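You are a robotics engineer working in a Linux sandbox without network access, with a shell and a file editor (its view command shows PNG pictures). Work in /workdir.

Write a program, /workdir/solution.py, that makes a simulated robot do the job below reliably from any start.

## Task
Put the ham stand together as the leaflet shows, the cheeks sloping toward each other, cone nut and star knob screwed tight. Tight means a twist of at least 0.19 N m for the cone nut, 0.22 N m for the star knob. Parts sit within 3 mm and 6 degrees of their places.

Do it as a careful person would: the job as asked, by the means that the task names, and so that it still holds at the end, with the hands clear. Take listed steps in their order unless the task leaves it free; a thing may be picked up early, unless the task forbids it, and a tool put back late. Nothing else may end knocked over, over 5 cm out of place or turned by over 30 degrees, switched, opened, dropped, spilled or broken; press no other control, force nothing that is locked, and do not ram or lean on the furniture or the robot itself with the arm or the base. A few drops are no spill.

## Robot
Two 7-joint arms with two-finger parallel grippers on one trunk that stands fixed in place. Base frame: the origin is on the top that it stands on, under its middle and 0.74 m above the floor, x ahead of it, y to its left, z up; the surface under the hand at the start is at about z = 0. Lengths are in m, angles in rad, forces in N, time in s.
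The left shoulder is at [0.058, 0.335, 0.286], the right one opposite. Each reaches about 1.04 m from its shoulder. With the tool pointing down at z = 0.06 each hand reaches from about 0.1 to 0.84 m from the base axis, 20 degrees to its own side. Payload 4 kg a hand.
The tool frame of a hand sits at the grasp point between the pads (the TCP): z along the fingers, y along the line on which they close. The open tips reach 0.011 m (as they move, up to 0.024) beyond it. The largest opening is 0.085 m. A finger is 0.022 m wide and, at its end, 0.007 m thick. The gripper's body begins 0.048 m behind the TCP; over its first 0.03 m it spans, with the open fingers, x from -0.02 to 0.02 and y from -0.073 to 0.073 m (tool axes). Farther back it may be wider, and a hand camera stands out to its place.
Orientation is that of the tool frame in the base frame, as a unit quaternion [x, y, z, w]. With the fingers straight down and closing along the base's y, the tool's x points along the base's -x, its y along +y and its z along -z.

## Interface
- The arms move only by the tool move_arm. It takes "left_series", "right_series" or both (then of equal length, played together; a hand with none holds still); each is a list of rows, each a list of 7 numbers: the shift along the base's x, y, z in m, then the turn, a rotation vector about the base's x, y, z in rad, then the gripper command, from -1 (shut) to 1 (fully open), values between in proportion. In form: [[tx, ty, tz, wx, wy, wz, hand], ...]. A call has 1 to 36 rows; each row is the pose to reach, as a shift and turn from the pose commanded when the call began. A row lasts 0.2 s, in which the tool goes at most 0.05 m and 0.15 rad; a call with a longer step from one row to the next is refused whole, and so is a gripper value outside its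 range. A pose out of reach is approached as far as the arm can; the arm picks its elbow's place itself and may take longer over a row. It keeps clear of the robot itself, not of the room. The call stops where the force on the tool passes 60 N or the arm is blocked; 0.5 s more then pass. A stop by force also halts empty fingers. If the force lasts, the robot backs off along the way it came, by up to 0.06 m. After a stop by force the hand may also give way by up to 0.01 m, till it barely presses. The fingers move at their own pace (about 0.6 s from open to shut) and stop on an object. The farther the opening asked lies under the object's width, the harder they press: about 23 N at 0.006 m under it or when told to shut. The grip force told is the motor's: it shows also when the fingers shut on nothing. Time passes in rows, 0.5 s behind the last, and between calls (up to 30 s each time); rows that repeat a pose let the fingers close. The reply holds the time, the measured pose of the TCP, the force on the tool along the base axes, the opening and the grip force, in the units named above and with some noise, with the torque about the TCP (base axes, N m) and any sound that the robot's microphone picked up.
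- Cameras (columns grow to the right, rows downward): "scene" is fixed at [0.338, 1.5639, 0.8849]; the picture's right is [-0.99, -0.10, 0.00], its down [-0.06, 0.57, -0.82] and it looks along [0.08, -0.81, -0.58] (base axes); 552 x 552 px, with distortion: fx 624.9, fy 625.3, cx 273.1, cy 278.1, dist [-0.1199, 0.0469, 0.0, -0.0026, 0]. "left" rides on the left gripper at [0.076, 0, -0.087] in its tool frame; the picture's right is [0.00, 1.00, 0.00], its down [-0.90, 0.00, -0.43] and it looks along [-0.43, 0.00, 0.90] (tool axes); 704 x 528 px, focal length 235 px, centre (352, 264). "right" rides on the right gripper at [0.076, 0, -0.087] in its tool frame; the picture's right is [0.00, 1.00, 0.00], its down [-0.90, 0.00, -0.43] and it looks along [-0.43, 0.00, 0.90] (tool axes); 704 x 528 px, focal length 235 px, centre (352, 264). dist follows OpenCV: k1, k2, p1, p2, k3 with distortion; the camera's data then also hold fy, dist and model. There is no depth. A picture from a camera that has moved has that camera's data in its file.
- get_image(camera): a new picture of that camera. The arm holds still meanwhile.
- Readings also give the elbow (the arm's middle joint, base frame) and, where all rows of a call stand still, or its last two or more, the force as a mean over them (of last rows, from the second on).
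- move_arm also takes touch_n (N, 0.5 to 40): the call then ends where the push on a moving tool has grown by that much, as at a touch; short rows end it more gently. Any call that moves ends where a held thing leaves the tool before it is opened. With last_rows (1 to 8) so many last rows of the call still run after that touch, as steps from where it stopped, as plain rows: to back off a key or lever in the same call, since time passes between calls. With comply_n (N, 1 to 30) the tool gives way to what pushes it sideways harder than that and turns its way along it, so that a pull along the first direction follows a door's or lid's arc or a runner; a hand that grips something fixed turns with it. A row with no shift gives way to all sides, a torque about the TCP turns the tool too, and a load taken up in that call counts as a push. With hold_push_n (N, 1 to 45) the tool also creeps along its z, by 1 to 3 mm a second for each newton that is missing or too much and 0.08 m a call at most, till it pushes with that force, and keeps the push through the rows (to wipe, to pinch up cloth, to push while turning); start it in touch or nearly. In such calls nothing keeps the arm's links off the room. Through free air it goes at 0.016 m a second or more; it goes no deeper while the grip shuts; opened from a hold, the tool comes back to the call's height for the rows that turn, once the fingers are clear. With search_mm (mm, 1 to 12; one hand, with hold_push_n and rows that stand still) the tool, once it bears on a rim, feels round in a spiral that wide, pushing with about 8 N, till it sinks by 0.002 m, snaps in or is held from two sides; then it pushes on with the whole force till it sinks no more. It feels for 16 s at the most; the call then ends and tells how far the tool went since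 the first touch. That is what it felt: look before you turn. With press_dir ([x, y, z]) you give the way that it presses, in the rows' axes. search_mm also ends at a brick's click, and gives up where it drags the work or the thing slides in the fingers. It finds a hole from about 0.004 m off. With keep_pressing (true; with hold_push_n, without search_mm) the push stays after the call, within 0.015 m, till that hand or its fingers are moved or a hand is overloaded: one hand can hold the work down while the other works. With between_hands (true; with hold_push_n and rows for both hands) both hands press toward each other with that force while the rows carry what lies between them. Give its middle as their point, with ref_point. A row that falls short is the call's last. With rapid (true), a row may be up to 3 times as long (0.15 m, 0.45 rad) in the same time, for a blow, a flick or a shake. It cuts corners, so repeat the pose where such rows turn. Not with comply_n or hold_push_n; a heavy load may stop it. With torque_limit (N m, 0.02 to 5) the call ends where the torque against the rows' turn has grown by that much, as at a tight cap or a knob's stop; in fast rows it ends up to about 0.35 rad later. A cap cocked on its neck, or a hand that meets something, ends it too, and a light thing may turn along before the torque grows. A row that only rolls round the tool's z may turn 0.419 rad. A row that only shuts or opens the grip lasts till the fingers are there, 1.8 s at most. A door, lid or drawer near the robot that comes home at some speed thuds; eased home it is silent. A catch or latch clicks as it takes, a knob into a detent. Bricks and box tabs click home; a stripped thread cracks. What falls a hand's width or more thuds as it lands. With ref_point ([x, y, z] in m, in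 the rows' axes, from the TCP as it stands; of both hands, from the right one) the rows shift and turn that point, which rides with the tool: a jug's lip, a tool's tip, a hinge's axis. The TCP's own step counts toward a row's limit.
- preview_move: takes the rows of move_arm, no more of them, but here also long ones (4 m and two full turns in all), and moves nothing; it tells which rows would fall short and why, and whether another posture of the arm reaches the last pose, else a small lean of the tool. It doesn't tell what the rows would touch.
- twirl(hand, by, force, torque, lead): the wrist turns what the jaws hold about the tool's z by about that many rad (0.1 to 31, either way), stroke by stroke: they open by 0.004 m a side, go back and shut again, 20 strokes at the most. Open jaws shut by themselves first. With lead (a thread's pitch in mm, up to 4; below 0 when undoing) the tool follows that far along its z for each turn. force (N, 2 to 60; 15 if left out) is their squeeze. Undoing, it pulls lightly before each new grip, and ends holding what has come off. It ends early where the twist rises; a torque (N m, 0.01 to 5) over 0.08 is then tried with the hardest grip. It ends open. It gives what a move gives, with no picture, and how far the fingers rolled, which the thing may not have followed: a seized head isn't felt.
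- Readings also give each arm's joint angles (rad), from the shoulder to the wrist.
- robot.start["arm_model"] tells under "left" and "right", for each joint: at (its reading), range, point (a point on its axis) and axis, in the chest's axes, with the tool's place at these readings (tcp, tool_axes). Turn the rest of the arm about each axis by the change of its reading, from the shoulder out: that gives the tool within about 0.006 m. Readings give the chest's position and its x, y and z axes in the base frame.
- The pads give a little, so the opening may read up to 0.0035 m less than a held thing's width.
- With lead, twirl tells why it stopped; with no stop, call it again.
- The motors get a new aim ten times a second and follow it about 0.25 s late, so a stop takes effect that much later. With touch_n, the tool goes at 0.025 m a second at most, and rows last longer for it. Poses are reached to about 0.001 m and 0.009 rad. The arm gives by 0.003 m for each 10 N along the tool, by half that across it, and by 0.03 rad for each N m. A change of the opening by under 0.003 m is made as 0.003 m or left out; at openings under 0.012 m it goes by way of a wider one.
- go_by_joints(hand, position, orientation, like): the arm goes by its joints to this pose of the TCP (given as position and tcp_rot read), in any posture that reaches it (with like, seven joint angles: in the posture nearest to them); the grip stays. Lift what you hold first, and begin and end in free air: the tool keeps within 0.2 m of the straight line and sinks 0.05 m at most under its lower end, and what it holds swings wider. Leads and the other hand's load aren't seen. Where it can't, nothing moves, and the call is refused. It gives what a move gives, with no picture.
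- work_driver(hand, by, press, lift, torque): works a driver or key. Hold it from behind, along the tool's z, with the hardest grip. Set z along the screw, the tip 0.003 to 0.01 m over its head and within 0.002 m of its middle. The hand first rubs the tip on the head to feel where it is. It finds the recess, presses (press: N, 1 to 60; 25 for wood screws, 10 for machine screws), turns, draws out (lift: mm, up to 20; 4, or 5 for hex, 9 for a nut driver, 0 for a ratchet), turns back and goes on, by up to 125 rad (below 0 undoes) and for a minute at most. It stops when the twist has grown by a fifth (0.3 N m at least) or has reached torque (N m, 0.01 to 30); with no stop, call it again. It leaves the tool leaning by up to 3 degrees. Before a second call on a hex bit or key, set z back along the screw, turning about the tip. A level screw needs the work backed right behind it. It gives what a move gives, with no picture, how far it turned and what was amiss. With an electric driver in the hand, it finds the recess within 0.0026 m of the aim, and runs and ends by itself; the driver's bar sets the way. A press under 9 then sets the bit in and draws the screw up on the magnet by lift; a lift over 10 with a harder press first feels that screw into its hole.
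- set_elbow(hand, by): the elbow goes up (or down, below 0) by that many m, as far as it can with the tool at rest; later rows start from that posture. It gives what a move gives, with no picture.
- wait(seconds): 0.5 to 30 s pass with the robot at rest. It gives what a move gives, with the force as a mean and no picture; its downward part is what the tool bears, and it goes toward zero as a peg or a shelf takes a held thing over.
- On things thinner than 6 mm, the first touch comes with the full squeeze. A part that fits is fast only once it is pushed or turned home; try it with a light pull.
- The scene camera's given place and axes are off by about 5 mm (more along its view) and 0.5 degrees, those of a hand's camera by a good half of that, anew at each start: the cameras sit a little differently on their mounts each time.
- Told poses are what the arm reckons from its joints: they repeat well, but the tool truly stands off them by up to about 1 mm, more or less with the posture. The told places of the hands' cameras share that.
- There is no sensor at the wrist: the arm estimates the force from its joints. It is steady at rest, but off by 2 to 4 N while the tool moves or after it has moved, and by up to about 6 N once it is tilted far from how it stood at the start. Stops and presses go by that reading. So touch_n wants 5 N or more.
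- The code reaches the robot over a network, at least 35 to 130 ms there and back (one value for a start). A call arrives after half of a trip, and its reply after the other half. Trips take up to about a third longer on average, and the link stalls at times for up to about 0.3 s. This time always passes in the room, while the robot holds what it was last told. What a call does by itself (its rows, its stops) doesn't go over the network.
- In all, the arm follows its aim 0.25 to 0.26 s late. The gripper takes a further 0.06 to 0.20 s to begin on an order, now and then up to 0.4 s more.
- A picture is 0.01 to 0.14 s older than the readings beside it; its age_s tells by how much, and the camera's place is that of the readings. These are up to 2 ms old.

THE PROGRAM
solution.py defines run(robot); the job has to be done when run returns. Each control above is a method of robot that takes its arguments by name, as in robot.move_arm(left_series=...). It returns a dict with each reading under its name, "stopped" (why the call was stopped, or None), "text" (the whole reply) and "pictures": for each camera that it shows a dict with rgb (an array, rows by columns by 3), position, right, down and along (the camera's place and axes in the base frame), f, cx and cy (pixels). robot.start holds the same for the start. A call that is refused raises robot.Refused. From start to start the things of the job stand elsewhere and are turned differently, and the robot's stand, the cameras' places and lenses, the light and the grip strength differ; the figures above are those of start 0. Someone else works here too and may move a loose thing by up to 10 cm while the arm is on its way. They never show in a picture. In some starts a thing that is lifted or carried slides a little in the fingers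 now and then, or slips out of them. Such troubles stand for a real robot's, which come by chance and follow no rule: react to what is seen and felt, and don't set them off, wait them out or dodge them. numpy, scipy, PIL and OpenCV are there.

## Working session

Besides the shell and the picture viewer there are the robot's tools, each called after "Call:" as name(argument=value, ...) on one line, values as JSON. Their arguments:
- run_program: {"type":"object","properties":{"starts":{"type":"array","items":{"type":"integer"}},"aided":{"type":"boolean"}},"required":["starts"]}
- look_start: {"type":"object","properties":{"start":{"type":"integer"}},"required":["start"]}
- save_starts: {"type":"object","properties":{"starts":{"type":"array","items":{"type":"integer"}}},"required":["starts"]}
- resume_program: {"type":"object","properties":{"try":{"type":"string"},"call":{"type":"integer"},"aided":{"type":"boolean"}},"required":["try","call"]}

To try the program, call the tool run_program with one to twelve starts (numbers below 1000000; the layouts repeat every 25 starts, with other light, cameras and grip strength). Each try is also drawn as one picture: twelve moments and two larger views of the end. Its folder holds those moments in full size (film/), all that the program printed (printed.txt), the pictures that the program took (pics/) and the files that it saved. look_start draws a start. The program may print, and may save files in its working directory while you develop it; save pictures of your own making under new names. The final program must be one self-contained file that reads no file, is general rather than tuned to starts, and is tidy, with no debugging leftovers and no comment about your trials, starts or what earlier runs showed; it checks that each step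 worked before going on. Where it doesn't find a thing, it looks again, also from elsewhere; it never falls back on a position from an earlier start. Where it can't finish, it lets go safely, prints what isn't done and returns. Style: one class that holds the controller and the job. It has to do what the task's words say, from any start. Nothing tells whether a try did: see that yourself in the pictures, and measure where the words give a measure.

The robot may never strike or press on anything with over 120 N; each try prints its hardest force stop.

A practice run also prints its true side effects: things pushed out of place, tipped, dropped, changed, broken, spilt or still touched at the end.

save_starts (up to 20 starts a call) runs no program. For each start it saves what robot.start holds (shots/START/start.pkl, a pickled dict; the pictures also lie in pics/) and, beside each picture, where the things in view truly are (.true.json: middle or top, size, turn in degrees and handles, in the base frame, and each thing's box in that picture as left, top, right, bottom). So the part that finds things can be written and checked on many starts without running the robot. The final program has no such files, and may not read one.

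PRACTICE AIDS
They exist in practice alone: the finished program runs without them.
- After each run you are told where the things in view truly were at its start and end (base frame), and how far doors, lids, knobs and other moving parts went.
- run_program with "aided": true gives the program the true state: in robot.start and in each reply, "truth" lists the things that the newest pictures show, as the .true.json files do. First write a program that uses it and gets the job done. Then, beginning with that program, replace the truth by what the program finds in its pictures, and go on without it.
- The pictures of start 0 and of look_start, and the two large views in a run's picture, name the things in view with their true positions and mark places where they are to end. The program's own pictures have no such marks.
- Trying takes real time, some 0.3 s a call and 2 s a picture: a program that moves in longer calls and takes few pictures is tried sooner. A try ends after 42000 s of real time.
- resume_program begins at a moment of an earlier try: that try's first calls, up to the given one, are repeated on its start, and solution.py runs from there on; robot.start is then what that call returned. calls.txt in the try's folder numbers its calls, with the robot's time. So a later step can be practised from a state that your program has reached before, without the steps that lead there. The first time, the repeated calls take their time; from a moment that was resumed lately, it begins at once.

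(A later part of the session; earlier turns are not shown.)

```bash
cd /workdir && sed -n 830,1290p solution.py
```

```text
GRIPPED, SLIDING = (0.003, 0.001, 0.003, 0.02, 0.05, 0.02), (0.01, 0.0005, 0.01, 0.02, 0.3, 0.02)
SLIPPING = (0.015, 0.0005, 0.03, 0.02, 0.3, 0.02)


class HamStand:
    """Finds the parts of the ham stand and puts them together as the leaflet shows."""

    def __init__(self, robot):
        self.robot, self.state = robot, robot.start
        self.troubles = (RuntimeError, LookupError, robot.Refused)
        chest = np.array(robot.start["chest position"])
        self.shoulders = {hand: chest + np.array(robot.start["arm_model"][hand]["point"][0]) * (1, 1, 0)
                          for hand in HANDS}
        self.jaws = {hand: FULL_OPENING for hand in HANDS}
        self.loads = {hand: None for hand in HANDS}
        self.mounts = {camera: np.eye(4) for camera in HANDS + ("scene",)}
        self.calibrated, self.working, self.threads, self.pushes = set(), None, {}, 0
        self.things, self.built, self.tried_grips = {}, {}, []
        self.unseen = [obstacle(np.eye(4), hulls([box(3000, 3000, (0, 270))]))]
        self.bounds, self.chance = None, np.random.default_rng(0)

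    # ------------------------------------------------------------ readings and plain moves

    @staticmethod
    def require(condition, trouble):
        if not condition:
            raise RuntimeError(trouble)

    def order(self, control, **arguments):
        self.state = {**self.state, **getattr(self.robot, control)(**arguments)}
        return self.state["stopped"]

    def tool(self, hand):
        return pose(self.state[hand + "_position"], Rotation.from_quat(self.state[hand + "_tcp_rot"]).as_rotvec())

    def opening(self, hand):
        return self.state[hand + "_gripper_width"]

    def force(self, hand):
        return np.array(self.state[hand + "_wrist_force"])

    def rows(self, hand, moves, **options):
        """One call of move_arm; moves are shifts and turns from where the hand stands."""
        command = 2 * self.jaws[hand] / FULL_OPENING - 1
        series = [[*map(float, move), float(command)] for move in moves]
        stopped = self.order("move_arm", **{hand + "_series": series}, **options)
        load = self.loads[hand]
        if load:
            load.thing.place = self.tool(hand) @ load.place
            if self.opening(hand) < EMPTY or "left the tool" in (stopped or ""):
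                self.loads[hand] = None
                load.thing.place[2, 3] -= lowest(load.thing.kind, load.thing.place)
                raise RuntimeError(f"the {load.thing.name} slipped out of the fingers")
            if self.opening(hand) < load.width - 0.006:
                load.thing.place[2, 3] -= 0.03
                load.width, load.place = self.opening(hand), inverse(self.tool(hand)) @ load.thing.place
                raise RuntimeError(f"the {load.thing.name} has slid down and hangs by a thinner part")
        return stopped

    def play(self, hand, tools, rest=0, **options):
        """Runs the tool through poses, and lets it rest at the last one for some rows."""
        tools = np.vstack([tools, *[tools[-1:]] * rest])
        for leg in np.array_split(tools, len(tools) // 36 + 1):
            start = self.tool(hand)
            if stopped := self.rows(hand, np.hstack([leg[:, :3, 3] - start[:3, 3], turn_between(start, leg)]), **options):
                return stopped
        return None

    def glide(self, hand, goal, step=0.015, rest=0, **options):
        """Moves the tool straight to a pose nearby."""
        start = self.tool(hand)
        return self.play(hand, paced([start, *straight(start, goal)], step), rest, **options)

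    def nudge(self, hand, shift, step=0.005, rest=0, **options):
        """Shifts the pose that was last commanded, which under load is not quite the one that is read."""
        count = min(int(length(shift) / step) + 1, 30)
        moves = [np.append(shift * row / count, (0, 0, 0)) for row in range(1, count + 1)]
        return self.rows(hand, moves + moves[-1:] * rest, **options)

    def set_jaws(self, hand, opening):
        self.jaws[hand] = float(np.clip(opening, 0, FULL_OPENING))
        self.rows(hand, np.zeros((2, 6)))

    # ------------------------------------------------------------ moving through the room

    def arm_solids(self, hand):
        shoulder, tool = self.shoulders[hand], self.tool(hand)
        joints = [shoulder * (1, 1, 0), shoulder, np.array(self.state[hand + "_elbow"]),
                  *carry(tool, np.outer((-WRIST_TO_TCP, -0.05), Z))]
        limbs = [np.vstack([ball(size) + end / MM for end in ends])
                 for size, ends in zip((60, 65, 60, 100), zip(joints, joints[1:]))]
        return hulls(limbs + [carry(tool, box(50, 150, (-60, 25)) * MM) / MM])

    def obstacles(self, hand, without=()):
        """What an arm has to keep clear of: the mast, the other arm unless that will make way, and the known things."""
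        other, carried = HANDS[hand == "left"], [load.thing.name for load in self.loads.values() if load]
        arm = (pose(self.shoulders[other] * (1, 1, 0)), COLUMN) if other == self.working else (np.eye(4), self.arm_solids(other))
        return [obstacle(np.eye(4), MAST), obstacle(*arm)] + [
            obstacle(thing.place, thing.kind.bulk) for thing in self.things.values()
            if thing.name not in (*without, *carried)]

    def room(self, hand, tools, balls, obstacles):
        """For each tool pose, the least gap that the hand keeps, that of its arm, and the slack of the arm's joints."""
        shoulder = self.shoulders[hand]
        arm = posture(shoulder, tools)
        hand_gaps = clearance(carry(tools, balls[:, :3]), balls[:, 3],
                              obstacles + self.unseen + [obstacle(pose(shoulder * (1, 1, 0)), COLUMN)])
        return hand_gaps, clearance(*limb_balls(shoulder, arm.elbow, arm.wrist), obstacles), arm.slack

    def body(self, hand):
        """The hand and what it carries, as balls in the tool's frame."""
        load = self.loads[hand]
        balls = hand_balls(self.opening(hand))
        if load:
            points = carry(load.place, load.thing.kind.outline)
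            balls = np.vstack([balls, np.column_stack([points, np.zeros(len(points))])])
        return balls

    def inset(self, points):
        """How far points lie within the area over which the things were spread at first, which is surely table."""
        return -(points[..., :2] @ self.bounds[:, :2].T + self.bounds[:, 2]).max(axis=-1)

    def peril(self, points):
        """About how likely a part that fell from these points would be to bounce or roll off the table."""
        return np.exp((-(self.inset(points) + 0.04) / (0.02 + 0.5 * points[..., 2].clip(0))).clip(None, 1))

    def path_cost(self, hand, polar, balls, obstacles, ends):
        """What a path costs: an empty hand should stay high, a load low and well within the table. Infinite if it is not clear."""
        load, tools = self.loads[hand], from_polar(self.shoulders[hand], polar)
        steps = polar_span(np.diff(polar, axis=0))
        along = np.append(0, np.cumsum(steps))
        to_ends, (*end_gaps, end_slack) = np.array([along, along[-1] - along]), ends
        if (posture(self.shoulders[hand], tools).slack < easing(end_slack.clip(None, 0) - 0.02, to_ends, 3, 0)).any():
            return np.inf
        gaps = np.array(self.room(hand, tools, balls, obstacles)[:2])
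        # Near its shoulder an arm moves far less than its hand, so a narrow gap opens only slowly there.
        if (gaps < [easing(ends - 0.003, to_ends, rate, 0.005) for ends, rate in zip(end_gaps, (0.15, 0.02))]).any():
            return np.inf
        lack = ([easing(ends - 0.003, to_ends, 0.15, 0.02) for ends in end_gaps] - gaps).max(axis=1).clip(0).sum()
        sideways = length(np.diff(tools[:, :2, 3], axis=0))
        cost = along[-1] + 200 * lack + 100 * sideways @ (0.05 - gaps.min(axis=0))[1:]
        low = (carry(tools, balls[:, :3])[..., 2] - balls[:, 3]).min(axis=1)
        if not load:
            return cost + 25 * sideways @ (0.22 - low[1:]).clip(0)
        harm = 6 * (low - 0.06).clip(0) + 12 * self.peril(middle_of(load.thing.kind, tools @ load.place))
        return cost + steps @ harm[1:] + 10 * (low.max() - max(0.08, low[0], low[-1])).clip(0)

    def route(self, hand, goal):
        """The cheapest clear path to a tool pose among many tried; with a load, the best of them is refined."""
        shoulder, start = self.shoulders[hand], self.tool(hand)
        balls, obstacles = self.body(hand), self.obstacles(hand)
        ends = self.room(hand, np.array([start, goal]), balls, obstacles)
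        ways = detours(to_polar(shoulder, start), to_polar(shoulder, goal), self.chance)
        best, least = None, np.inf
        for count in range(600):
            stations = bent(best, self.chance) if best is not None and count > 40 and count % 5 else np.array(next(ways))
            cost = self.path_cost(hand, polar_path(stations), balls, obstacles, ends)
            if cost < least:
                best, least = stations, cost
            if count > 12 and count > (150 if self.loads[hand] else 12) * least:
                break
        return None if best is None else from_polar(shoulder, polar_path(best))

    def raise_elbow(self, hand):
        """Brings the elbow back up, where the paths were planned for it."""
        if length(posture(self.shoulders[hand], self.tool(hand)).elbow - self.state[hand + "_elbow"]) > 0.05:
            self.order("set_elbow", hand=hand, by=0.3)

    def unwind(self, hand):
        """Brings an arm whose joints have wound up back into its plain posture, high above the work."""
        angles, shoulder = self.state[hand + "_joint angles"], self.shoulders[hand]
        if max(abs(angles[2]), abs(angles[4]) - 0.8) > 1.6:
            self.glide(hand, pose(max(0.42 - self.tool(hand)[2, 3], 0) * Z) @ self.tool(hand), 0.03)
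            bearing = heading(self.tool(hand)[:3, 3] - shoulder)
            tool = from_polar(shoulder, np.array([[bearing, 0.42, 0.45, 0, 0, 0]]))[0]
            self.order("go_by_joints", hand=hand, position=tool[:3, 3].tolist(),
                       orientation=Rotation.from_matrix(tool[:3, :3]).as_quat().tolist(),
                       like=[float(bearing if hand == "right" else -bearing), 0.3, 0, 1.3, 0, 1.5, 0])

    def travel(self, hand, goal):
        """Takes the hand through free air to a pose and lets it settle there. Tells whether it arrived."""
        for _ in range(4):
            self.raise_elbow(hand)
            self.unwind(hand)
            path = self.route(hand, goal)
            if path is None:
                return False
            path = paced(path, 0.03 if self.loads[hand] else 0.04)
            for leg in np.array_split(path, len(path) // 16 + 1):
                if self.play(hand, leg) or apart(self.tool(hand), leg[-1]) > 0.006:
                    break
                self.raise_elbow(hand)
            if apart(self.tool(hand), goal) < 0.006:
                self.play(hand, goal[None], rest=1)
                return True
        return False

    def wake(self, hand):
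        """Lifts a hand from where it starts, and rolls its wrist away from the end of its range."""
        tool = self.tool(hand)
        self.glide(hand, pose(max(0.36 - tool[2, 3], 0) * Z) @ tool, 0.03)
        roll = self.state[hand + "_joint angles"][6] * (1 if hand == "left" else -1)
        self.glide(hand, self.tool(hand) @ spin(np.clip(roll, -1.5, 1.5) - roll), 0.04)

    def park(self, hand):
        """Puts an idle hand out of the way, high up at its own side."""
        shoulder, side = self.shoulders[hand], 1 if hand == "left" else -1
        return any(self.travel(hand, from_polar(shoulder, np.array([[side * bearing, 0.42, 0.42, 0, 0, 0]]))[0])
                   for bearing in (1.3, 0.9, 0.5))

    # ------------------------------------------------------------ looking

    def view_from(self, camera):
        """A camera's newest picture as a view, which knows what the robot hides in it."""
        view = make_view(self.state["pictures"][camera])
        view.mount, view.aim = self.mounts[camera], None
        view.screens = [(np.eye(4), MAST, 0)] + [(np.eye(4), self.arm_solids(hand), 0) for hand in HANDS if hand != camera]
        view.held = {load.thing.name: load.thing.place for load in self.loads.values() if load}
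        if camera in HANDS:
            view.screens += [(self.tool(camera), hand_screens(self.opening(camera)), 0.7 * MM),
                             (pose(self.shoulders[camera] * (1, 1, 0)), COLUMN, 0)]
        return view

    def look(self, camera):
        self.order("get_image", camera=camera)
        return self.view_from(camera)

    def among(self, views, thing, searching=False):
        """Views in which the other known things hide what stands behind them, and a look-alike hides itself too."""
        found = []
        for view in views:
            others = [(view.held.get(other.name, other.place), other.kind.model,
                       0.006 if thing and other.kind is thing.kind else 0.0005)
                      for other in self.things.values() if other is not thing]
            found.append(Record(**{**vars(view), "screens": view.screens + others}))
            if searching:
                found[-1].depth = depth_map(found[-1])
                if not view.cues:
                    read_cues(view)
        return found

    def viewpoints(self, hand, point, distance):
        """Tool poses from which the hand's camera faces a point, and what each one costs."""
        lean, bearing, roll, farther = np.reshape(np.meshgrid(
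            (0, 0.3, 0.6), np.arange(8) * np.pi / 4, np.arange(12) * np.pi / 6, (1, 1.2, 1.5, 2)), (4, -1))
        tools = spin(bearing) @ spin(lean, Y) @ spin(roll - bearing) @ spin(np.pi, X)
        eyes = tools @ CAMERA
        tools[:, :3, 3] = point - distance * farther[:, None] * eyes[:, :3, 2] - eyes[:, :3, 3]
        gaps, arm_gaps, slack = self.room(hand, tools, self.body(hand), self.obstacles(hand))
        costs = 4 * (farther - 1) + (1 - slack).clip(0) + 200 * (0.025 - arm_gaps).clip(0)
        costs[(gaps < 0.025) | (arm_gaps < 0.01) | (slack < 0.1)] = np.inf
        others = [(thing.place, thing.kind.bulk, 0.01) for thing in self.things.values()
                  if length((middle_of(thing.kind, thing.place) - point)[:2]) > 0.03]
        costs += 3 * hidden((tools @ CAMERA)[:, :3, 3], point + 0.02 * Z, others)
        return tools, costs + 0.15 * length(turn_between(self.tool(hand), tools))

    def view_of(self, hand, point, distance, earlier=(), steep=1.0):
        """Takes the camera to face a point, if it can from above, and unlike earlier views."""
        tools, costs = self.viewpoints(hand, point, distance)
        eyes = tools @ CAMERA
        costs += 3 * steep * eyes[:, 2, 2]
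        alike = [view.told for view in earlier if view.aim is not None and length(view.aim - point) < 0.1]
        if alike:
            costs -= np.min([4 * length(eyes[:, :3, 2] - told[:3, 2]).clip(0, 0.6)
                             + 0.3 * length(turn_between(told, eyes)) for told in alike], axis=0)
        for choice in np.argsort(costs)[:4]:
            if np.isfinite(costs[choice]) and self.travel(hand, tools[choice]):
                break
        view = self.look(hand)
        view.aim = point
        return view

    def least_seen(self, views, centre, radius):
        """The spot on the table, about a centre, that is most worth another look."""
        spots = centre * (1, 1, 0) + radius * np.reshape(np.mgrid[-1:1:25j, -1:1:25j, 0:1], (3, -1)).T
        spots += np.outer(self.ground(spots) + 0.02, Z)
        need = np.exp(-2 * (length((spots - centre)[:, :2]) / radius) ** 2) * (spots[:, 0] > -0.1)
        need *= clearance(spots[:, None], 0, [obstacle(thing.place, thing.kind.bulk) for thing in self.things.values()]) > 0
        for view in self.among(views, None):
            local = carry(inverse(eye_of(view)), spots)
            shown = project(view, local)[1] & ~hidden(spots, eye_of(view)[:3, 3], view.screens)
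            need *= np.exp(-view.focal * shown / length(local) / 400)
        need = ndimage.gaussian_filter(need.reshape(25, 25), 1.5).ravel()
        for view in views:
            if view.aim is not None:
                need *= length(spots - view.aim).clip(0, 0.15)
        return spots[need.argmax()]

    def calibrate(self, views):
        """Finds how a camera sits on its hand, from views of the board taken from several sides."""
        board, mount, found = self.things["board"], views[0].mount, []
        level = pose(board.place[:3, 3] * (1, 1, 0), heading(board.place[:3, 0]) * Z)
        for shift in MM * np.vstack([(0, 0, 0), ring(5, 0, 5), ring(10, 0, 7)]):
            mount[:] = np.eye(4)
            place, support = fit(board.kind.model, pose(shift) @ level, self.among(views, board),
                                 (0.01, 0.01, 0.001, 0, 0, 0.05), reaches=(14, 10, 8, 6, 4, 3, 2, 2, 2, 2), calibrate=True)
            found.append((support, place, mount.copy()))
            if support > 0.78:
                break
        _, place, mount[:] = max(found, key=lambda each: each[0])
        self.note(board, settle(board.kind, variants(board.kind, place[None]), self.among(views, board, True), LYING)[0])

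    def take_turn(self, hand):
        """Makes a hand the working one. On its first turn it calibrates its camera."""
        if hand != self.working:
            self.require(self.park(HANDS[hand == "left"]), "the idle hand can't make way")
            self.working = hand
        if hand not in self.calibrated:
            views = []
            for _ in range(6):
                views.append(self.view_of(hand, self.things["board"].place[:3, 3] + 0.04 * Z, 0.25, views, 0))
            self.calibrate(views)
            self.calibrated.add(hand)

    def nearer_hand(self, point):
        return min(HANDS, key=lambda hand: length((point - self.shoulders[hand])[:2]) - 0.3 * (hand == self.working))

    # ------------------------------------------------------------ finding things

    def note(self, thing, place):
        """Notes where a thing is, which is never below the table; what has been built goes along with the board."""
        place = pose(-min(lowest(thing.kind, place), 0) * Z) @ place
        if thing.kind.name == "board":
            for part in self.built.values():
                part.place = place @ inverse(thing.place) @ part.place
        thing.place = place
        self.things[thing.name] = thing

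    def ground(self, spots):
        """How high a part would lie at these spots: on the table, the board, a block or the stand's arm."""
        heights = np.zeros(len(spots))
        for thing in self.things.values():
            if thing.name in ("board", "block", "holder") or thing is self.built.get("arm"):
                corner, frame = thing.kind.model.solids[0].max(axis=0), thing.place
                over = (np.abs((spots - frame[:3, 3])[:, :2] @ frame[:2, :2]) < corner[:2]).all(axis=1)
                heights[over] = np.maximum(heights[over], frame[2, 3] + corner[2])
        return heights

    def scatter(self, kind, spots, tumbled):
        """Guesses of how a thing lies at these spots: on one of its sides, or if it has tumbled, leaning on something."""
        count, chance = len(spots), self.chance
        rests = chance.integers(len(kind.rests), size=count)
        places = spin(chance.uniform(0, 2 * np.pi, count)) @ kind.rests[rests]
        heights = self.ground(spots) * bool(kind.grips)
        heights -= kind.tenon * ((heights > 0) & (rests == 0) & (chance.uniform(size=count) < 0.7))
        if tumbled:
            places = pose(turn=chance.normal(size=(count, 3)) * 0.35) @ places
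            low = carry(places, kind.outline[::len(kind.outline) // 40 + 1])[..., 2].min(axis=1)
            heights = chance.uniform(0, heights + 0.01) - low
        return pose(spots + np.outer(heights, Z)) @ places

    def has_room(self, thing, places):
        """Whether a part could be at these places without being inside another thing."""
        others = [obstacle(other.place, other.kind.bulk) for other in self.things.values() if other is not thing]
        heart = thing.kind.hearts[len(thing.kind.hearts) // 2:][:1]
        return clearance(carry(places, heart), 0, others) > -0.003

    def seek(self, thing, views, centre, radius, tumbled=False):
        """The place within a radius at which the views show a thing best, and the merit of that place."""
        kind, views, chance = thing.kind, self.among(views, thing, True), self.chance
        count, size = int(3000 + 50000 * radius), 0.004 + 0.1 * min(kind.radius, 0.12)
        spots = centre * (1, 1, 0) + radius * np.sqrt(chance.uniform(size=(count, 1))) * (
            spin(chance.uniform(0, 2 * np.pi, count))[:, :3, 0])
        spots = np.vstack([centre * (1, 1, 0), spots[on_table(spots, kind.radius + 0.03, views) | (self.ground(spots) > 0)]])
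        spots = spots[np.argsort(-likeness(kind, self.scatter(kind, spots, tumbled), views, 2 * size, 12))]
        spots = spots[np.sort(np.unique((spots / size).round(), axis=0, return_index=True)[1])[:500]]
        spots = np.resize(spots, (10000, 3)) + chance.normal(size=(10000, 3)) * (size, size, 0)
        places = climb(kind, self.scatter(kind, spots, tumbled), views, np.array([1, 1, *[tumbled] * 3, 1]), chance)
        free = self.has_room(thing, places)
        return settle(kind, variants(kind, places[free] if free.any() else places), views, LOOSE if tumbled else LYING)

    def survey(self):
        """Finds the board, then the other things round it, from above anything that may stand on the table."""
        board, middle = Record(name="board", kind=KINDS["board"]), np.array([0.45, 0, 0])
        views = [self.view_from(camera) for camera in self.state["pictures"]]
        for hand in HANDS:
            self.wake(hand)
        for _ in range(8):
            place, merit = self.seek(board, views, middle, 0.8)
            if merit > LIKELY:
                break
            spot = self.least_seen(views, middle, 0.7)
            views.append(self.view_of(self.nearer_hand(spot), spot, 0.42, views))
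        self.require(merit > LIKELY, "the board was not found")
        self.note(board, place)
        hand = self.nearer_hand(place[:3, 3])
        self.park(HANDS[hand == "left"])
        self.working = hand

        missing = [Record(name=name, kind=KINDS[name]) for name in ("leaflet", "block", "holder")]
        missing += [Record(name=step.name, kind=step.kind) for step in sorted(STEPS, key=lambda step: -step.kind.radius)]
        views = []
        while missing and len(views) < 18:
            for _ in range(3 if views else 6):
                views.append(self.view_of(hand, self.least_seen(views, board.place[:3, 3], 0.55), 0.4, views))
            self.calibrate(views)
            for thing in missing:
                place, merit = self.seek(thing, views, board.place[:3, 3], 0.6 if thing.name == "leaflet" else 0.8)
                if merit > LIKELY:
                    self.note(thing, place)
                    self.track(thing, views)
            missing = [thing for thing in missing if thing.name not in self.things]
        lost = [thing.name for thing in missing if thing.kind.grips]
        self.require(not lost, "not found: " + ", ".join(lost))
        outlines = [carry(thing.place, thing.kind.outline) for thing in self.things.values()]
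        self.bounds = ConvexHull(np.vstack([*outlines, *self.shoulders.values()])[:, :2]).equations
        self.unseen = []

    def track(self, thing, views):
        """Corrects a thing's place from some views. Tells whether they confirm it."""
        raised = thing.name == "board" or thing.kind.grips and self.ground(middle_of(thing.kind, thing.place)[None])[0]
        flat = None if raised else laid_flat(thing.kind, thing.place)
        place, freedom = (thing.place, LYING) if flat is None else (flat, FLAT)
        views, found = self.among(views, thing), []
        for shift in MM * np.vstack([(0, 0, 0), ring(3.5, 0, 5), ring(7, 0, 7)]):
            fitted, support = fit(thing.kind.model, pose(shift) @ place, views, freedom)
            found.append((support - 10 * length((fitted - place)[:3, 3]), fitted))
            if found[-1][0] > 0.62:
                break
        support, place = max(found, key=lambda each: each[0])
        if support > LIKELY:
            self.note(thing, place)
        return support > LIKELY

    def regain(self, thing, views, spread, freedom, pivot, earlier=()):
        """The best place for a thing that may have slid or turned a little about a pivot, and its merit."""
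        kind, views, guess = thing.kind, self.among(views, thing, True), thing.place
        for share in (1, 0.6, 0.3, 0.15):
            slips = self.chance.normal(size=(1500, 6)) * np.linspace(0, share, 1500)[:, None] ** 0.5 * spread
            twists = kind.round * share * self.chance.uniform(-0.55, 0.55, 1500)
            tried = pivot @ pose(slips[:, :3], slips[:, 3:]) @ inverse(pivot) @ guess @ spin(twists)
            guess = tried[likeness(kind, tried, views, 0.003 * share).argmax()]
        turned = pivot @ pose(turn=np.outer((0.35, -0.35), spread[3:])) @ inverse(pivot) @ thing.place
        return settle(kind, [thing.place, *earlier, guess, *turned], views, freedom, pivot, [thing.place, *earlier])

    def search(self, thing, views, radius):
        """The best place for a thing and its merit: about where it was, or else upset or moved by up to a radius."""
        centre = middle_of(thing.kind, thing.place)
        place, merit = self.regain(thing, views, NUDGED, LYING, pose(centre))
        ways = [lambda: self.seek(thing, views, centre, radius)]
        if thing.kind.grips:
            ways += [lambda: self.regain(thing, views, UPSET, LOOSE, pose(centre)),
                     lambda: self.seek(thing, views, centre, radius, True)]
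        for way in ways:
            if merit < SURE:
                other, its_merit = way()
                its_merit -= 0.06 * length(upper_side(thing.kind, other) - Z)
                if its_merit > merit + 0.03 and self.has_room(thing, other):
                    place, merit = other, its_merit
        return place, merit

    def locate(self, thing):
        """Looks closely at a thing, and if it is not where it should be, further and further round. Returns the close views.

        A faint likeness away from the thing's last place counts only when the whole table shows no better one.
        """
        kind, views = thing.kind, []
        centre = aim = middle_of(kind, thing.place)
        reach = 0.12 + kind.radius
        self.unseen = [obstacle(pose(centre * (1, 1, 0)), hulls([lathe((reach / MM, 0), (reach / MM, kind.height / MM))]))]
        try:
```

```bash
cd /workdir && sed -n 1290,1560p solution.py
```

```text
        try:
            for radius in np.linspace(0.12, 0.75, 10):
                target = self.least_seen(views, centre, radius) if aim is None else aim
                hand = self.nearer_hand(target)
                self.take_turn(hand)
                if not self.loads[hand]:
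                    self.set_jaws(hand, FULL_OPENING)
                for _ in range(1 if aim is None else 2):
                    views.append(self.view_of(hand, target, 0.3 if aim is None else 0.17 + 0.8 * kind.radius, views))
                place, merit = self.search(thing, views, radius)
                middle = middle_of(kind, place)
                close = aim is not None and length((middle - aim)[:2]) < 0.05
                faint_will_do = length((middle - centre)[:2]) < 0.04 or radius > 0.65
                if close and merit > (LIKELY if faint_will_do else PLAIN):
                    self.note(thing, place)
                    self.track(thing, views[-2:])
                    return views[-2:]
                aim = middle if merit > 0.7 * LIKELY and not close else None
            raise LookupError(f"the {thing.name} was not found")
        finally:
            self.unseen = []


    # ------------------------------------------------------------ choosing grips

    def strain(self, hand, thing, tools, openings, least=CLEAR):
        """What it costs to bring the open hand round a thing at these poses and back; infinite where it can't be."""
        costs, obstacles = np.full(tools.shape[:-2], np.inf), self.obstacles(hand, [thing.name])
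        within = (tools[..., 2, 3] - 0.1 * tools[..., 2, 2] > 0.05) & (posture(self.shoulders[hand], tools).slack > 0)
        for opening in np.unique(openings):
            able = np.flatnonzero(within & np.equal(openings, opening))
            for batch in np.array_split(able, len(able) // 1000 + 1):
                poses = tools.reshape(-1, 4, 4)[batch]
                closing_in = self.room(hand, poses, swept(hand_balls(opening)), obstacles)
                standing_off = self.room(hand, poses @ pose(-STAND_OFF * Z), hand_balls(FULL_OPENING), obstacles)
                gaps, arm_gaps, slack = np.stack([closing_in, standing_off], axis=1)
                strain = 2 * (1 - slack).clip(0) ** 2 + 150 * (0.008 - gaps).clip(0) + 400 * (0.008 - arm_gaps).clip(0)
                strain += LAST_RESORT * (arm_gaps < CLEAR) + 0.5 * (hand != self.working)
                costs.flat[batch] = np.where((gaps > least) & (arm_gaps > GRAZING) & (slack > 0), strain, np.inf).max(axis=0)
        for tried in self.tried_grips:
            near = length(tools[..., :3, 3] - tried[:3, 3]) < 0.02
            costs[near] += 1.5 * (dot(tools[near][:, :3, 1:3], tried[:3, 1:3]).sum(axis=1) > 1.98)
        return costs

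    def grip_costs(self, hand, thing, grips, places, putting=False, least=CLEAR):
        """For each place, look-alike turn and grip of a thing, the cost of taking it there or of putting it there."""
        tools = np.array([grip.held if putting else grip.tool for grip in grips])
        tools = pose(0.004 * putting * Z) @ places[..., None, None, :, :] @ thing.kind.twins[:, None] @ tools
        openings = [grip.width + RELEASE if putting else grip.opening for grip in grips]
        costs = self.strain(hand, thing, tools, openings, least)
        # A camera that hangs under the hand faces the thing squarely, and can't see it tip in the fingers.
        return costs + 8 * putting * (-tools[..., 2, 0]).clip(0)

    def seat(self, step):
        """Where a step's part belongs. The seat stands upright, whatever play its parent has."""
        seat = self.things[step.parent].place @ step.seat
        return righted(seat, seat[:3, 2], carry(seat, step.mouth[None])[0])

    def passage(self, step):
        """The lowest and the highest place that a step's part passes on its way in."""
        return pose(np.outer((-0.002, step.travel + HOVER), Z)) @ self.seat(step)

    def seat_costs(self, hand, thing, grips, step):
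        """For each look-alike turn and grip of a thing, the cost of seating it."""
        return self.grip_costs(hand, thing, grips, self.passage(step), True).max(axis=0) + [grip.cost for grip in grips]

    def load_costs(self, hand, places):
        """For each place and look-alike turn of the carried thing, the cost of putting it there as it is held now."""
        load = self.loads[hand]
        grip = Record(held=inverse(load.place), width=load.width)
        return self.grip_costs(hand, load.thing, [grip], places, True, GRAZING)[..., 0]

    def free_spots(self, thing):
        """Places on the table with room round them, between the parts, where a thing can be set down."""
        others = [other for other in self.things.values() if other is not thing]
        corners = np.array([other.place[:2, 3] for other in self.things.values()] + [(0.3, 0)])
        spots = np.reshape(np.meshgrid(np.arange(0.2, 0.75, 0.03), np.arange(-0.7, 0.7, 0.03), 0.02), (3, -1)).T
        edges = ConvexHull(corners).equations
        spots = spots[(spots[:, :2] @ edges[:, :2].T + edges[:, 2]).max(axis=1) < 0]
        gaps = np.min([clearance(spots[:, None] + Z, 0, [obstacle(pose(Z) @ other.place, other.kind.bulk)], 0.12)
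                       for other in others], axis=0)
        reach = np.min([np.abs(length(spots - shoulder * (1, 1, 0)) - 0.48) for shoulder in self.shoulders.values()], axis=0)
        merit, chosen = gaps - 0.2 * reach, []
        while len(chosen) < 6 and np.isfinite(merit).any():
            chosen.append(spots[merit.argmax()] * (1, 1, 0))
            merit[length(spots - spots[merit.argmax()]) < 0.08] = -np.inf
        return np.array(chosen)

    def stops(self, thing, step):
        """Poses in which a thing can lie on free spots, the cost of getting it from each one to its seat,
        and for each hand and grip the cost of going by way of the best stop."""
        kind, turns = thing.kind, spin(np.arange(12) * np.pi / 6)
        stops = np.array([pose(spot) @ turn @ rest for spot in self.free_spots(thing) for rest in kind.rests
                          for turn in turns[:1 if kind.round and abs(rest[2, 2]) > 0.99 else 12]])
        corners = carry(stops, kind.outline[::len(kind.outline) // 60 + 1]) + 0.02 * Z
        stops = stops[clearance(corners, 0, self.obstacles(self.working, [thing.name])) > 0.01]
        puts, takes = (np.array([self.grip_costs(hand, thing, kind.grips, stops, putting).min(axis=1) for hand in HANDS])
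                       for putting in (True, False))
        onward = seats = np.array([self.seat_costs(hand, thing, kind.grips, step).min(axis=0) for hand in HANDS])
        for _ in range(3):
            rest = REGRIP_COST + (takes + onward[:, None]).min(axis=(0, 2))
            by_stop = (puts + rest[:, None]).min(axis=1, initial=np.inf) + [0.3 * grip.cost for grip in kind.grips]
            onward = np.minimum(seats, by_stop)
        return stops, rest, by_stop

    def rough_grips(self, thing):
        """Grips with the jaws level, for a thing that leans or is hard to reach. They only serve to move it."""
        lean, bearing, roll = np.reshape(np.meshgrid(np.arange(6) * 0.25, np.arange(12) * np.pi / 6,
                                                     np.arange(24) * np.pi / 12), (3, -1))
        axes = spin(bearing) @ spin(lean, Y) @ spin(roll - bearing) @ spin(np.pi, X)
        axes = axes[np.abs(axes[:, 2, 1]) < 0.3]
        found = []
        for heart, back in itertools.product(carry(thing.place, thing.kind.hearts), (0.012, 0.018)):
            tools = inverse(thing.place) @ pose(heart) @ axes
            local = carry(inverse(tools), thing.kind.outline)
            between = (np.abs(local[..., 0]) < 0.016) & (local[..., 2] < 0.03 - back)
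            low, high = (np.where(between, side * local[..., 1], 0).max(axis=1) for side in (-1, 1))
            palm = (np.abs(local[..., 0]) < 0.06) & (np.abs(local[..., 1]) < 0.05) & (local[..., 2] < -0.035 - back)
            for index in np.flatnonzero((low + high < 0.076) & (low + high > 0.008) & ~palm.any(axis=1)):
                tool, width = tools[index] @ pose((0, (high - low)[index] / 2, -back)), (low + high)[index].round(3)
                found.append(Record(tool=tool, held=tool, width=width, opening=min(width.round(2) + 0.014, FULL_OPENING),
                                    cost=3 * REGRIP_COST + 60 * width + 100 * back))
        return found

    def plan(self, thing, step):
        """The best hand and grip for a thing: to take it straight to its seat, or else to a stop on the table."""
        grips = thing.kind.grips
        picks = np.array([self.grip_costs(hand, thing, grips, thing.place) for hand in HANDS])
        onward = np.array([self.seat_costs(hand, thing, grips, step).min(axis=0) for hand in HANDS])
        direct = np.isfinite(onward)
        if (picks + onward[:, None]).min() > REGRIP_COST:
            by_stop = self.stops(thing, step)[2]
            direct, onward = onward < by_stop, np.minimum(onward, by_stop)
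        costs = picks + onward[:, None]
        if costs.min() > LAST_RESORT and (rough := self.rough_grips(thing)):
            tools = thing.place @ np.array([grip.tool for grip in rough])
            rough_costs = np.array([[self.strain(hand, thing, tools, [grip.opening for grip in rough])] for hand in HANDS])
            rough_costs += [grip.cost for grip in rough]
            if rough_costs.min() < costs.min():
                grips, costs, direct = rough, rough_costs, np.zeros((2, len(rough)), bool)
        hand, twin, grip = np.unravel_index(costs.argmin(), costs.shape)
        return Record(cost=costs.min(), hand=HANDS[hand], twin=thing.kind.twins[twin], grip=grips[grip],
                      direct=direct[hand, grip])

    def plan_from_above(self, thing, step, judge):
        """The best hand and pose for the open fingers round a screwed part, upright if that can be.

        judge gives the costs of poses all round the part, from those poses and their strains.
        """
        grip, height, options = thing.kind.grips[0], max((thing.place - self.seat(step))[2, 3], 0), []
        upright = self.seat(step) @ folds(24) @ grip.tool
        pads = pose(carry(upright[0], (fingertip(grip.width) - 0.006) * Z[None])[0])
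        for hand, lean in itertools.product(HANDS, np.radians([0, 2, 4, 5, 6, 7, 8, 9, 10, 12])):
            across = np.cross(unit((pads[:3, 3] - self.shoulders[hand]) * (1, 1, 0)), Z)
            tools = pads @ spin(lean, across) @ inverse(pads) @ upright
            costs = judge(tools, self.strain(hand, thing, tools, grip.opening)) + 30 * lean
            options.append(Record(cost=costs.min(), hand=hand, grip=grip, height=height,
                                  tool=pose(height * Z) @ tools[costs.argmin()]))
        return min(options, key=lambda option: option.cost)

    def plan_turning(self, thing, step):
        """The best hand and pose for turning a screwed part, with room for a whole stroke."""
        return self.plan_from_above(thing, step, lambda _, strains: ndimage.maximum_filter1d(strains, 11, mode="wrap"))

    # ------------------------------------------------------------ taking and putting down

    def pick(self, thing, plan):
        """Takes a thing and lifts it clear."""
        hand, grip = plan.hand, plan.grip
        self.require(np.isfinite(plan.cost), f"no hand can get at the {thing.name}")
        self.take_turn(hand)
        self.threads.pop(thing.name, None)
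        thing.place = expected = thing.place @ plan.twin
        self.tried_grips.append(expected @ grip.tool)
        self.set_jaws(hand, max(grip.opening, 0.06))
        self.require(self.travel(hand, expected @ grip.tool @ pose(-STAND_OFF * Z)), f"the {thing.name} is out of reach")
        seen = self.track(thing, [self.look(hand)])
        shift, turn, _ = misfit(thing.kind, thing.place, expected)
        self.require(seen and length(shift) < 0.012 and turn < 0.2, f"the {thing.name} is not where it was seen")
        tool = thing.place @ grip.tool
        self.set_jaws(hand, grip.opening)
        self.glide(hand, tool @ pose(-0.06 * Z))
        self.require(not self.glide(hand, tool, touch_n=10), f"the way to the {thing.name} is blocked")
        self.set_jaws(hand, 0)
        fits = abs(self.opening(hand) - grip.width) < 0.006 or grip.cost > REGRIP_COST
        self.require(fits and self.opening(hand) > EMPTY, f"the grip missed the {thing.name}")
        self.loads[hand] = Record(thing=thing, width=self.opening(hand) + 0.001, place=inverse(grip.held), grip=grip)
        self.glide(hand, pose(0.045 * Z) @ tool, 0.008, rest=1)

    def measure_load(self, hand):
        """Measures how the thing lies in the fingers now. Returns the view."""
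        load, view = self.loads[hand], self.look(hand)
        as_taken = self.tool(hand) @ inverse(load.grip.held)
        place, merit = self.regain(load.thing, [view], SLIDING, GRIPPED, self.tool(hand), [as_taken])
        if merit < LIKELY:
            other, its_merit = self.regain(load.thing, [view], SLIPPING, GRIPPED, self.tool(hand))
            if its_merit > merit + 0.08:
                place, merit = other, its_merit
        self.require(merit > DOUBTFUL, f"the {load.thing.name} can't be made out in the fingers")
        load.place, load.thing.place = inverse(self.tool(hand)) @ place, place
        view.held[load.thing.name] = place
        return view

    def handiest(self, hand, places, costs):
        """Among places for the carried thing, the one that is cheapest when the way there is counted too."""
        self.require(np.isfinite(costs).any(), f"there is no way to put the {self.loads[hand].thing.name} there")
        best = np.argsort(costs)[:24]
        tools = (self.tool(hand), *places[best] @ inverse(self.loads[hand].place))
        polar = np.array([to_polar(self.shoulders[hand], tool) for tool in tools])
        return best[np.argmin(costs[best] + 0.5 * polar_span(polar[1:] - polar[0]))]

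    def let_go(self, hand):
        """Opens the fingers a little and draws the hand back along them."""
        self.loads[hand] = None
        self.set_jaws(hand, max(self.jaws[hand], self.opening(hand) + RELEASE))
        self.glide(hand, self.tool(hand) @ pose(-STAND_OFF * Z), 0.01, rest=1)

    def lower(self, hand, depth):
        """Lets the hand sink till what it carries touches. Tells whether it did."""
        return bool(self.nudge(hand, -depth * Z, 0.002, touch_n=6))

    def set_down(self, hand, step):
        """Lays the carried thing on the table: in the way that is best for the next grip, or else tipped on to another side."""
        load, thing = self.loads[hand], self.loads[hand].thing
        stops, rest, _ = self.stops(thing, step)
        rest = rest.clip(None, 70) - rest.min(initial=70)
        for tip, cost in ((0.6, 30), (-0.6, 30), (0, 35)):
            tipped = spin(tip, self.tool(hand)[:3, 0]) @ pose(-middle_of(thing.kind, thing.place)) @ thing.place
            tipped = pose(-lowest(thing.kind, tipped) * Z) @ tipped
            others = [pose(spot) @ turn @ tipped for spot in self.free_spots(thing) for turn in folds(12)]
            stops, rest = np.vstack([stops, others]), np.append(rest, np.full(len(others), cost))
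        costs = (self.load_costs(hand, stops) + rest[:, None]).ravel()
        hovers = pose(0.03 * Z) @ (stops[:, None] @ thing.kind.twins).reshape(-1, 4, 4)
        for _ in range(5):
            hover = hovers[self.handiest(hand, hovers, costs)]
            if arrived := self.travel(hand, hover @ inverse(load.place)):
                break
            costs[apart(hover, hovers) < 0.1] = np.inf
        self.require(arrived, "the way to a free spot is blocked")
        with contextlib.suppress(RuntimeError):
            self.measure_load(hand)
        if apart(thing.place, hover) > 0.005:
            self.travel(hand, hover @ inverse(load.place))
        self.lower(hand, lowest(thing.kind, thing.place) + 0.025)
        self.let_go(hand)

    # ------------------------------------------------------------ putting parts together

    def vantage(self, hand, tool, mouth):
        """A pose beside the given one, from which the camera sees the mouth of a seat past the carried thing."""
        load = self.loads[hand]
        shifts = MM * lathe((0, 25), (20, 20), (40, 20), (60, 20), count=8)
        tools = pose(shifts) @ tool
        *gaps, slack = self.room(hand, tools, self.body(hand), self.obstacles(hand))
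        covered = [hidden(mouth + MM * lathe((10, 0), (22, 0), count=12), (each @ CAMERA)[:3, 3],
                          [(each @ load.place, load.thing.kind.model, 0.002), (each, hand_screens(load.width), 0.002)]).mean()
                   for each in tools]
        return tools[np.argmin(covered + 6 * length(shifts) + 2 * (np.min(gaps, axis=0) < 0.006) + 2 * (slack < 0.05))]

    def line_up(self, hand, step):
        """Brings the carried thing right over its seat, after seeing both in one picture. Returns the seat."""
        load, thing, parent = self.loads[hand], self.loads[hand].thing, self.things[step.parent]
        lift = pose((step.travel + HOVER) * Z)
        for _ in range(4):
            costs = self.load_costs(hand, self.passage(step)).max(axis=0)
            twin = thing.kind.twins[self.handiest(hand, self.seat(step) @ thing.kind.twins, costs)]
            planned = lift @ self.seat(step) @ twin @ inverse(load.place)
            self.require(self.travel(hand, self.vantage(hand, planned, carry(self.seat(step), step.mouth[None]))),
                         f"the {thing.name} can't be carried to its place")
            self.require(self.track(parent, [self.measure_load(hand)]), f"the {parent.name} is not where it was")
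            seat, measured = self.seat(step) @ twin, load.place
```

```bash
cd /workdir && sed -n 1560,1806p solution.py
```

```text
            seat, measured = self.seat(step) @ twin, load.place
            seat = seat @ spin(thing.kind.round * turn_between(seat, thing.place)[2])
            if apart(lift @ seat @ inverse(measured), planned) < 0.008:
                self.glide(hand, lift @ seat @ inverse(measured), 0.008, rest=1)
                self.measure_load(hand)
                if length(load.place[:3, 3] - measured[:3, 3]) < 0.002:
                    load.place = measured
                    return seat
        raise RuntimeError(f"the {thing.name} doesn't stay still in the fingers")

    def tap(self, hand, seat, spot):
        """Lowers the carried thing till it touches, at a spot beside its seat. Returns where it came to rest."""
        load = self.loads[hand]
        height = (load.thing.place - seat)[2, 3]
        self.glide(hand, pose(spot + height * Z) @ seat @ inverse(load.place), rest=1)
        aside = (load.thing.place - seat)[:3, 3] * (1, 1, 0)
        self.lower(hand, height + 0.005)
        return aside, (load.thing.place - seat)[2, 3]

    def feel_in(self, hand, step, seat):
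        """Taps the carried thing down where its seat most likely is, then beside that, till it goes in.

        The jaws centre a thing between them, so the doubt is greatest along their faces.
        """
        grid = MM * np.reshape(np.mgrid[-4:4:25j, -7:7:43j, 0:1], (3, -1)).T
        jaws = spin(heading(self.tool(hand)[:3, 1]))
        spots, belief = carry(jaws, grid), 1 / (1 + length(grid / (0.0013, 0.0019, 1)) ** 2) ** 2
        catches = np.exp(-(length(grid[:, None] - grid) / CATCH) ** 4)
        misses, drop = [], 0.0015 if step.thread else 0.004
        for count in range(24):
            beside = step.thread and not count
            aside, height = self.tap(hand, seat, 0.007 * jaws[:3, 0] if beside else spots[np.argmax(catches @ belief)])
            if not beside and (height < step.rim - 0.008 or misses and height < np.median(misses) - drop):
                return
            self.require(count or height < step.travel + 0.007, f"the {step.name} touches something above its seat")
            misses.append(height)
            belief *= 1 - 0.9 * np.exp(-(length(spots - aside) / CATCH) ** 4)
            self.nudge(hand, max(0.005, step.rim + 0.002 - height) * Z)
        raise RuntimeError(f"the {step.name} doesn't go in")

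    def insert(self, hand, step):
        """Puts the carried thing into its seat and lets go once it is seen there.

        A screwed part is let go as soon as it has dropped on to its thread: lifted again, it would take its bolt along.
        """
        thing = self.loads[hand].thing
        seat = self.line_up(hand, step)
        self.feel_in(hand, step, seat)
        if step.thread:
            self.threads[step.name] = "started"
        else:
            if (thing.place - seat)[2, 3] > 0.002:
                self.nudge(hand, -((thing.place - seat)[2, 3] + 0.004) * Z, 0.001, touch_n=12)
            with contextlib.suppress(RuntimeError):
                self.measure_load(hand)
            shift, turn = misfit(thing.kind, thing.place, seat)[:2]
            self.require(length(shift[:2]) < 0.008 and turn < 0.25 and shift[2] < step.rim - 0.004,
                         f"the {thing.name} did not go in")
        self.let_go(hand)

    def reach_round(self, thing, step, plan):
        """Brings the open fingers down round a screwed part."""
        hand, parent = plan.hand, self.things[step.parent]
        tool = inverse(parent.place) @ plan.tool
        self.require(np.isfinite(plan.cost), f"no hand can get at the {thing.name}")
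        self.take_turn(hand)
        self.set_jaws(hand, 0.06)
        self.require(self.travel(hand, parent.place @ tool @ pose(-0.05 * Z)), f"the {thing.name} is out of reach")
        self.require(self.track(parent, [self.look(hand)]), f"the {parent.name} is not where it was")
        self.set_jaws(hand, plan.grip.opening)
        self.require(not self.glide(hand, parent.place @ tool, touch_n=10), f"the way to the {thing.name} is blocked")

    def tighten(self, thing, step, plan):
        """Grips a screwed part from above and turns it till the twist has risen."""
        self.reach_round(thing, step, plan)
        self.threads[step.name] = "started"
        self.threads[step.name] = "tight" if self.twirl(plan.hand, step.thread, plan.height) else "turned in vain"
        self.let_go(plan.hand)

    def twirl(self, hand, thread, height):
        """Screws what is between the fingers down by its height. Tells whether the twist rose well over what makes it tight.

        A rise counts once it is felt again, or once the fingers have rolled for more than the thread's length.
        """
        start, rolled, rises, least = self.tool(hand)[:3, 3], 0.0, 0, thread.tight + 0.04
        for call in range(11):
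            self.order("twirl", hand=hand, by=8, lead=thread.pitch, force=60 if rises else 20,
                       torque=thread.firm if call < 9 else least)
            self.jaws[hand] = self.opening(hand)
            self.require(self.opening(hand) > 0.02, "the fingers came off the part")
            slipped = re.search(r"at about ([\d.]+) N m", self.state["text"])
            rises += "rose to the torque" in self.state["text"] or bool(slipped and float(slipped[1]) >= least)
            rolled += self.state["fingers rolled"]
            if rises + (rolled > 45) >= 2:
                return True
            sunk = min(height, thread.pitch * MM * rolled / (2 * np.pi))
            self.nudge(hand, start - sunk * Z - self.tool(hand)[:3, 3], rest=1)
        return False

    def lean(self):
        """Measures how far the star knob stands from the spot right over the post's socket."""
        board, knob = self.things["board"], self.things[KNOB.name]
        views = self.locate(knob)
        self.require(self.track(board, views) and self.track(knob, views), "the post's lean can't be made out")
        return length((knob.place - board.place @ POST.seat)[:2, 3])

    def push_post(self):
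        """With one finger on the star knob, pushes the post away from the hoof rest as far as it goes, and eases off slowly."""
        board, knob = self.things["board"], self.things[KNOB.name]
        away = board.place[:3, 0]
        plan = self.plan_from_above(knob, KNOB, lambda tools, strains: strains + 20 * (1 - np.abs(tools[:, :3, 1] @ away)))
        self.reach_round(knob, KNOB, plan)
        back = (board.place @ POST.seat - self.seat(KNOB))[:3, 3] * (1, 1, 0)
        middle = pose(back) @ self.tool(plan.hand)
        self.nudge(plan.hand, back + ((plan.grip.opening - plan.grip.width) / 2 + 0.009) * away, 0.001, touch_n=6)
        self.glide(plan.hand, middle, 0.001, rest=1)
        self.glide(plan.hand, middle @ pose(-STAND_OFF * Z), 0.01)
        for step in STEPS[-3:]:
            self.things[step.name].place = pose(back) @ self.things[step.name].place

    def straighten(self):
        """The hoof rest's weight tips the post in the play of its socket; with its tenon on the far wall it stands upright."""
        while self.pushes < 4:
            self.pushes += 1
            self.push_post()
            if self.lean() < 0.0025:
                return
        print("The post may still lean in its socket.")

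    # ------------------------------------------------------------ the job

    def inspect(self, thing, step):
        """Finds a thing. Tells whether it is in line with its seat, and whether it is down in that too."""
        parent, views = self.things[step.parent], self.locate(thing)
        if length(misfit(thing.kind, thing.place, self.seat(step))[0]) < 0.04 and not self.track(parent, views):
            self.locate(parent)
        shift, turn, twin = misfit(thing.kind, thing.place, self.seat(step))
        thing.place = thing.place @ inverse(twin)
        leeway = 2.5 if step.thread or step.name in self.built else 1
        in_line = length(shift[:2]) < 0.003 * leeway and turn < 0.1 * leeway and shift[2] < step.rim + 0.003
        return in_line, in_line and shift[2] < (0.0045 if step.name in self.built else 0.0027)

    def review(self, doubted=()):
        """Looks over the work, and finds anew what is doubted and whatever is no longer where it was."""
        board = self.things["board"]
        self.set_jaws(self.working, FULL_OPENING)
        view = self.view_of(self.working, board.place[:3, 3], 0.42)

        def gone(thing, least):
            views = self.among([view], thing, True)
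            return thing.name in doubted or likeness(thing.kind, thing.place[None], views, 0.002, benefit=1) < least

        if gone(board, 0.8):
            self.locate(board)
        for step in STEPS:
            if gone(self.things[step.name], PLAIN) and not self.inspect(self.things[step.name], step)[1]:
                self.built.pop(step.name, None)

    def recover(self, step):
        """Frees the working hand after a trouble: it lays down what it carries and draws back."""
        hand = self.working
        with contextlib.suppress(*self.troubles):
            if self.loads[hand]:
                self.glide(hand, pose(0.04 * Z) @ self.tool(hand), 0.008, rest=1)
                with contextlib.suppress(RuntimeError):
                    self.measure_load(hand)
                return self.set_down(hand, step)
        with contextlib.suppress(*self.troubles):
            if self.loads[hand]:
                self.lower(hand, 0.3)
        self.let_go(hand)

    def shift(self, thing, step, plan):
        """Moves a thing to a free spot on the table."""
        self.pick(thing, plan)
        with contextlib.suppress(RuntimeError):
            self.measure_load(plan.hand)
        self.set_down(plan.hand, step)

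    def clear_way(self, thing, step, planner):
        """Moves aside the loose part that keeps the hands from a thing."""
        loose = [other for other in STEPS if other is not step and other.name not in self.built]
        for other in sorted(loose, key=lambda other: length((self.things[other.name].place - thing.place)[:2, 3]))[:3]:
            blocker = self.things.pop(other.name)
            helps = np.isfinite(planner(thing, step).cost)
            self.things[other.name] = blocker
            if helps:
                self.locate(blocker)
                self.shift(blocker, other, self.plan(blocker, other))
                return self.locate(blocker)
        raise RuntimeError(f"no hand can get at the {thing.name}")

    def advance(self, step):
        """Looks how far a step has got, and does what comes next in it."""
        thing = self.things[step.name]
        in_line, down = self.inspect(thing, step)
        if down and (not step.thread or self.threads.get(step.name) == "tight"):
            if step is STEPS[-1]:
                self.straighten()
            seat = self.seat(step)
            thing.place = seat @ spin(thing.kind.round * turn_between(seat, thing.place)[2])
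            self.built[step.name] = thing
            return self.review()
        on_thread = step.thread and (down or in_line and self.threads.get(step.name) != "turned in vain")
        planner = self.plan_turning if on_thread else self.plan
        plan = planner(thing, step)
        if not np.isfinite(plan.cost):
            self.clear_way(thing, step, planner)
        elif on_thread:
            self.tighten(thing, step, plan)
        elif plan.direct:
            self.pick(thing, plan)
            self.measure_load(plan.hand)
            self.insert(plan.hand, step)
        else:
            self.shift(thing, step, plan)

    def assemble(self):
        """Works at the first step of the leaflet that is not done, till all are."""
        tries = {step.name: 18 for step in STEPS}
        while step := next((step for step in STEPS if step.name not in self.built), None):
            self.require(tries[step.name] > 0, f"the {step.name} could not be put in its place")
            tries[step.name] -= 1
            try:
                self.advance(step)
            except self.troubles as trouble:
                print(f"{step.name}: {trouble}; trying again")
                tries[step.name] -= 6 * isinstance(trouble, LookupError)
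                with contextlib.suppress(*self.troubles):
                    self.recover(step)
                    self.review(("board", step.parent))

    def work(self):
        try:
            self.survey()
            self.assemble()
        except self.troubles as trouble:
            print(f"Stopped: {trouble}")
        for hand in HANDS:
            with contextlib.suppress(*self.troubles):
                self.park(hand)
        missing = [step.name for step in STEPS if step.name not in self.built]
        print("Not done: " + ", ".join(missing) if missing else "The ham stand is put together.")


def run(robot):
    HamStand(robot).work()
```

```bash
cd /workdir && cmp solution.py dev/solution_045.py && echo "final build in place"; ls runs | sed 's/.*start//' | sort -n | uniq | tail -15 | tr '\n' ' '; cat dev/endcheck.py; cat dev/endfit.py
```

```text
final build in place
257 258 259 260 261 262 263 264 265 266 267 268 269 270 271 """endcheck.py < table: start  board(x y yaw) post arm hoof cheek cheek dish nut knob (x y z yaw each): errors in the board's frame"""
import sys,numpy as np
NOM=dict(post=(135,0,106),arm=(100,0,187),hoof=(65,0,219),c1=(-5,44,47),c2=(-5,44,47),dish=(-105,0,36),nut=(-105,0,51),knob=(135,0,210))
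for line in sys.stdin:
    v=list(map(float,line.split()))
    if not v: continue
    s,b,p=int(v[0]),v[1:4],np.reshape(v[4:],(8,4))
    # refine the board's heading from the dish/nut and the post/knob, as the told turn is rounded to a degree
    a=np.radians(b[2]);R=np.array([[np.cos(a),np.sin(a)],[-np.sin(a),np.cos(a)]]);out=[];worst=0;wa=0
    for (n,at),q in zip(NOM.items(),p):
        l=R@(q[:2]-b[:2]);at=np.array(at,float);want=0
        if n[0]=='c':
            at[1]*=np.sign(l[1]);want=180*(l[1]<0)
        e=np.append(l,q[2])-at
        per={'post':90,'arm':360,'hoof':180,'c1':360,'c2':360}.get(n)
        ang=((q[3]-b[2]-want+per/2)%per-per/2) if per else 0
        out.append(f"{n} {np.linalg.norm(e):.1f}"+(f"/{ang:+.0f}" if per else ''));worst=max(worst,np.linalg.norm(e));wa=max(wa,abs(ang))
    print(s,*out,f"| worst {worst:.1f} mm {wa:.0f} deg")
"""endfit.py < table: as endcheck, but the board's frame is fitted to everything that sits directly in it"""
import sys,numpy as np
from scipy.optimize import least_squares
rows=[]
for line in sys.stdin:
    v=list(map(float,line.split()))
    if not v: continue
    s,b,p=int(v[0]),np.array(v[1:4]),np.reshape(v[4:],(8,4))
    def loc(f,q):
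        a=np.radians(f[2]);return np.array([[np.cos(a),np.sin(a)],[-np.sin(a),np.cos(a)]])@(q[:2]-f[:2])
    def res(f):
        r=[*(loc(f,b)/.29),(f[2]-b[2])/.29,*((loc(f,p[6])-(-105,0))/.3),*((loc(f,p[5])-(-105,0))/.4),loc(f,p[0])[1]/.5]
        for c in p[3:5]: l=loc(f,c);r+=list((l-(-5,44*np.sign(l[1])))/.4)
        return r
    f=least_squares(res,b).x
    k,a,h=loc(f,p[7])-(135,0),loc(f,p[1])-(100,0),loc(f,p[2])-(65,0)
    rows.append((*k,*a,*h,(p[1,3]-f[2]+90)%180-90,(p[0,3]-f[2]+45)%90-45))
    print(s,'knob',k.round(1),'arm',a.round(1),'hoof',h.round(1),f'|{np.hypot(*h):.1f}| arm yaw {rows[-1][6]:.1f} post yaw {rows[-1][7]:.1f}')
print(np.mean(rows,0).round(2),np.std(rows,0).round(2))
```

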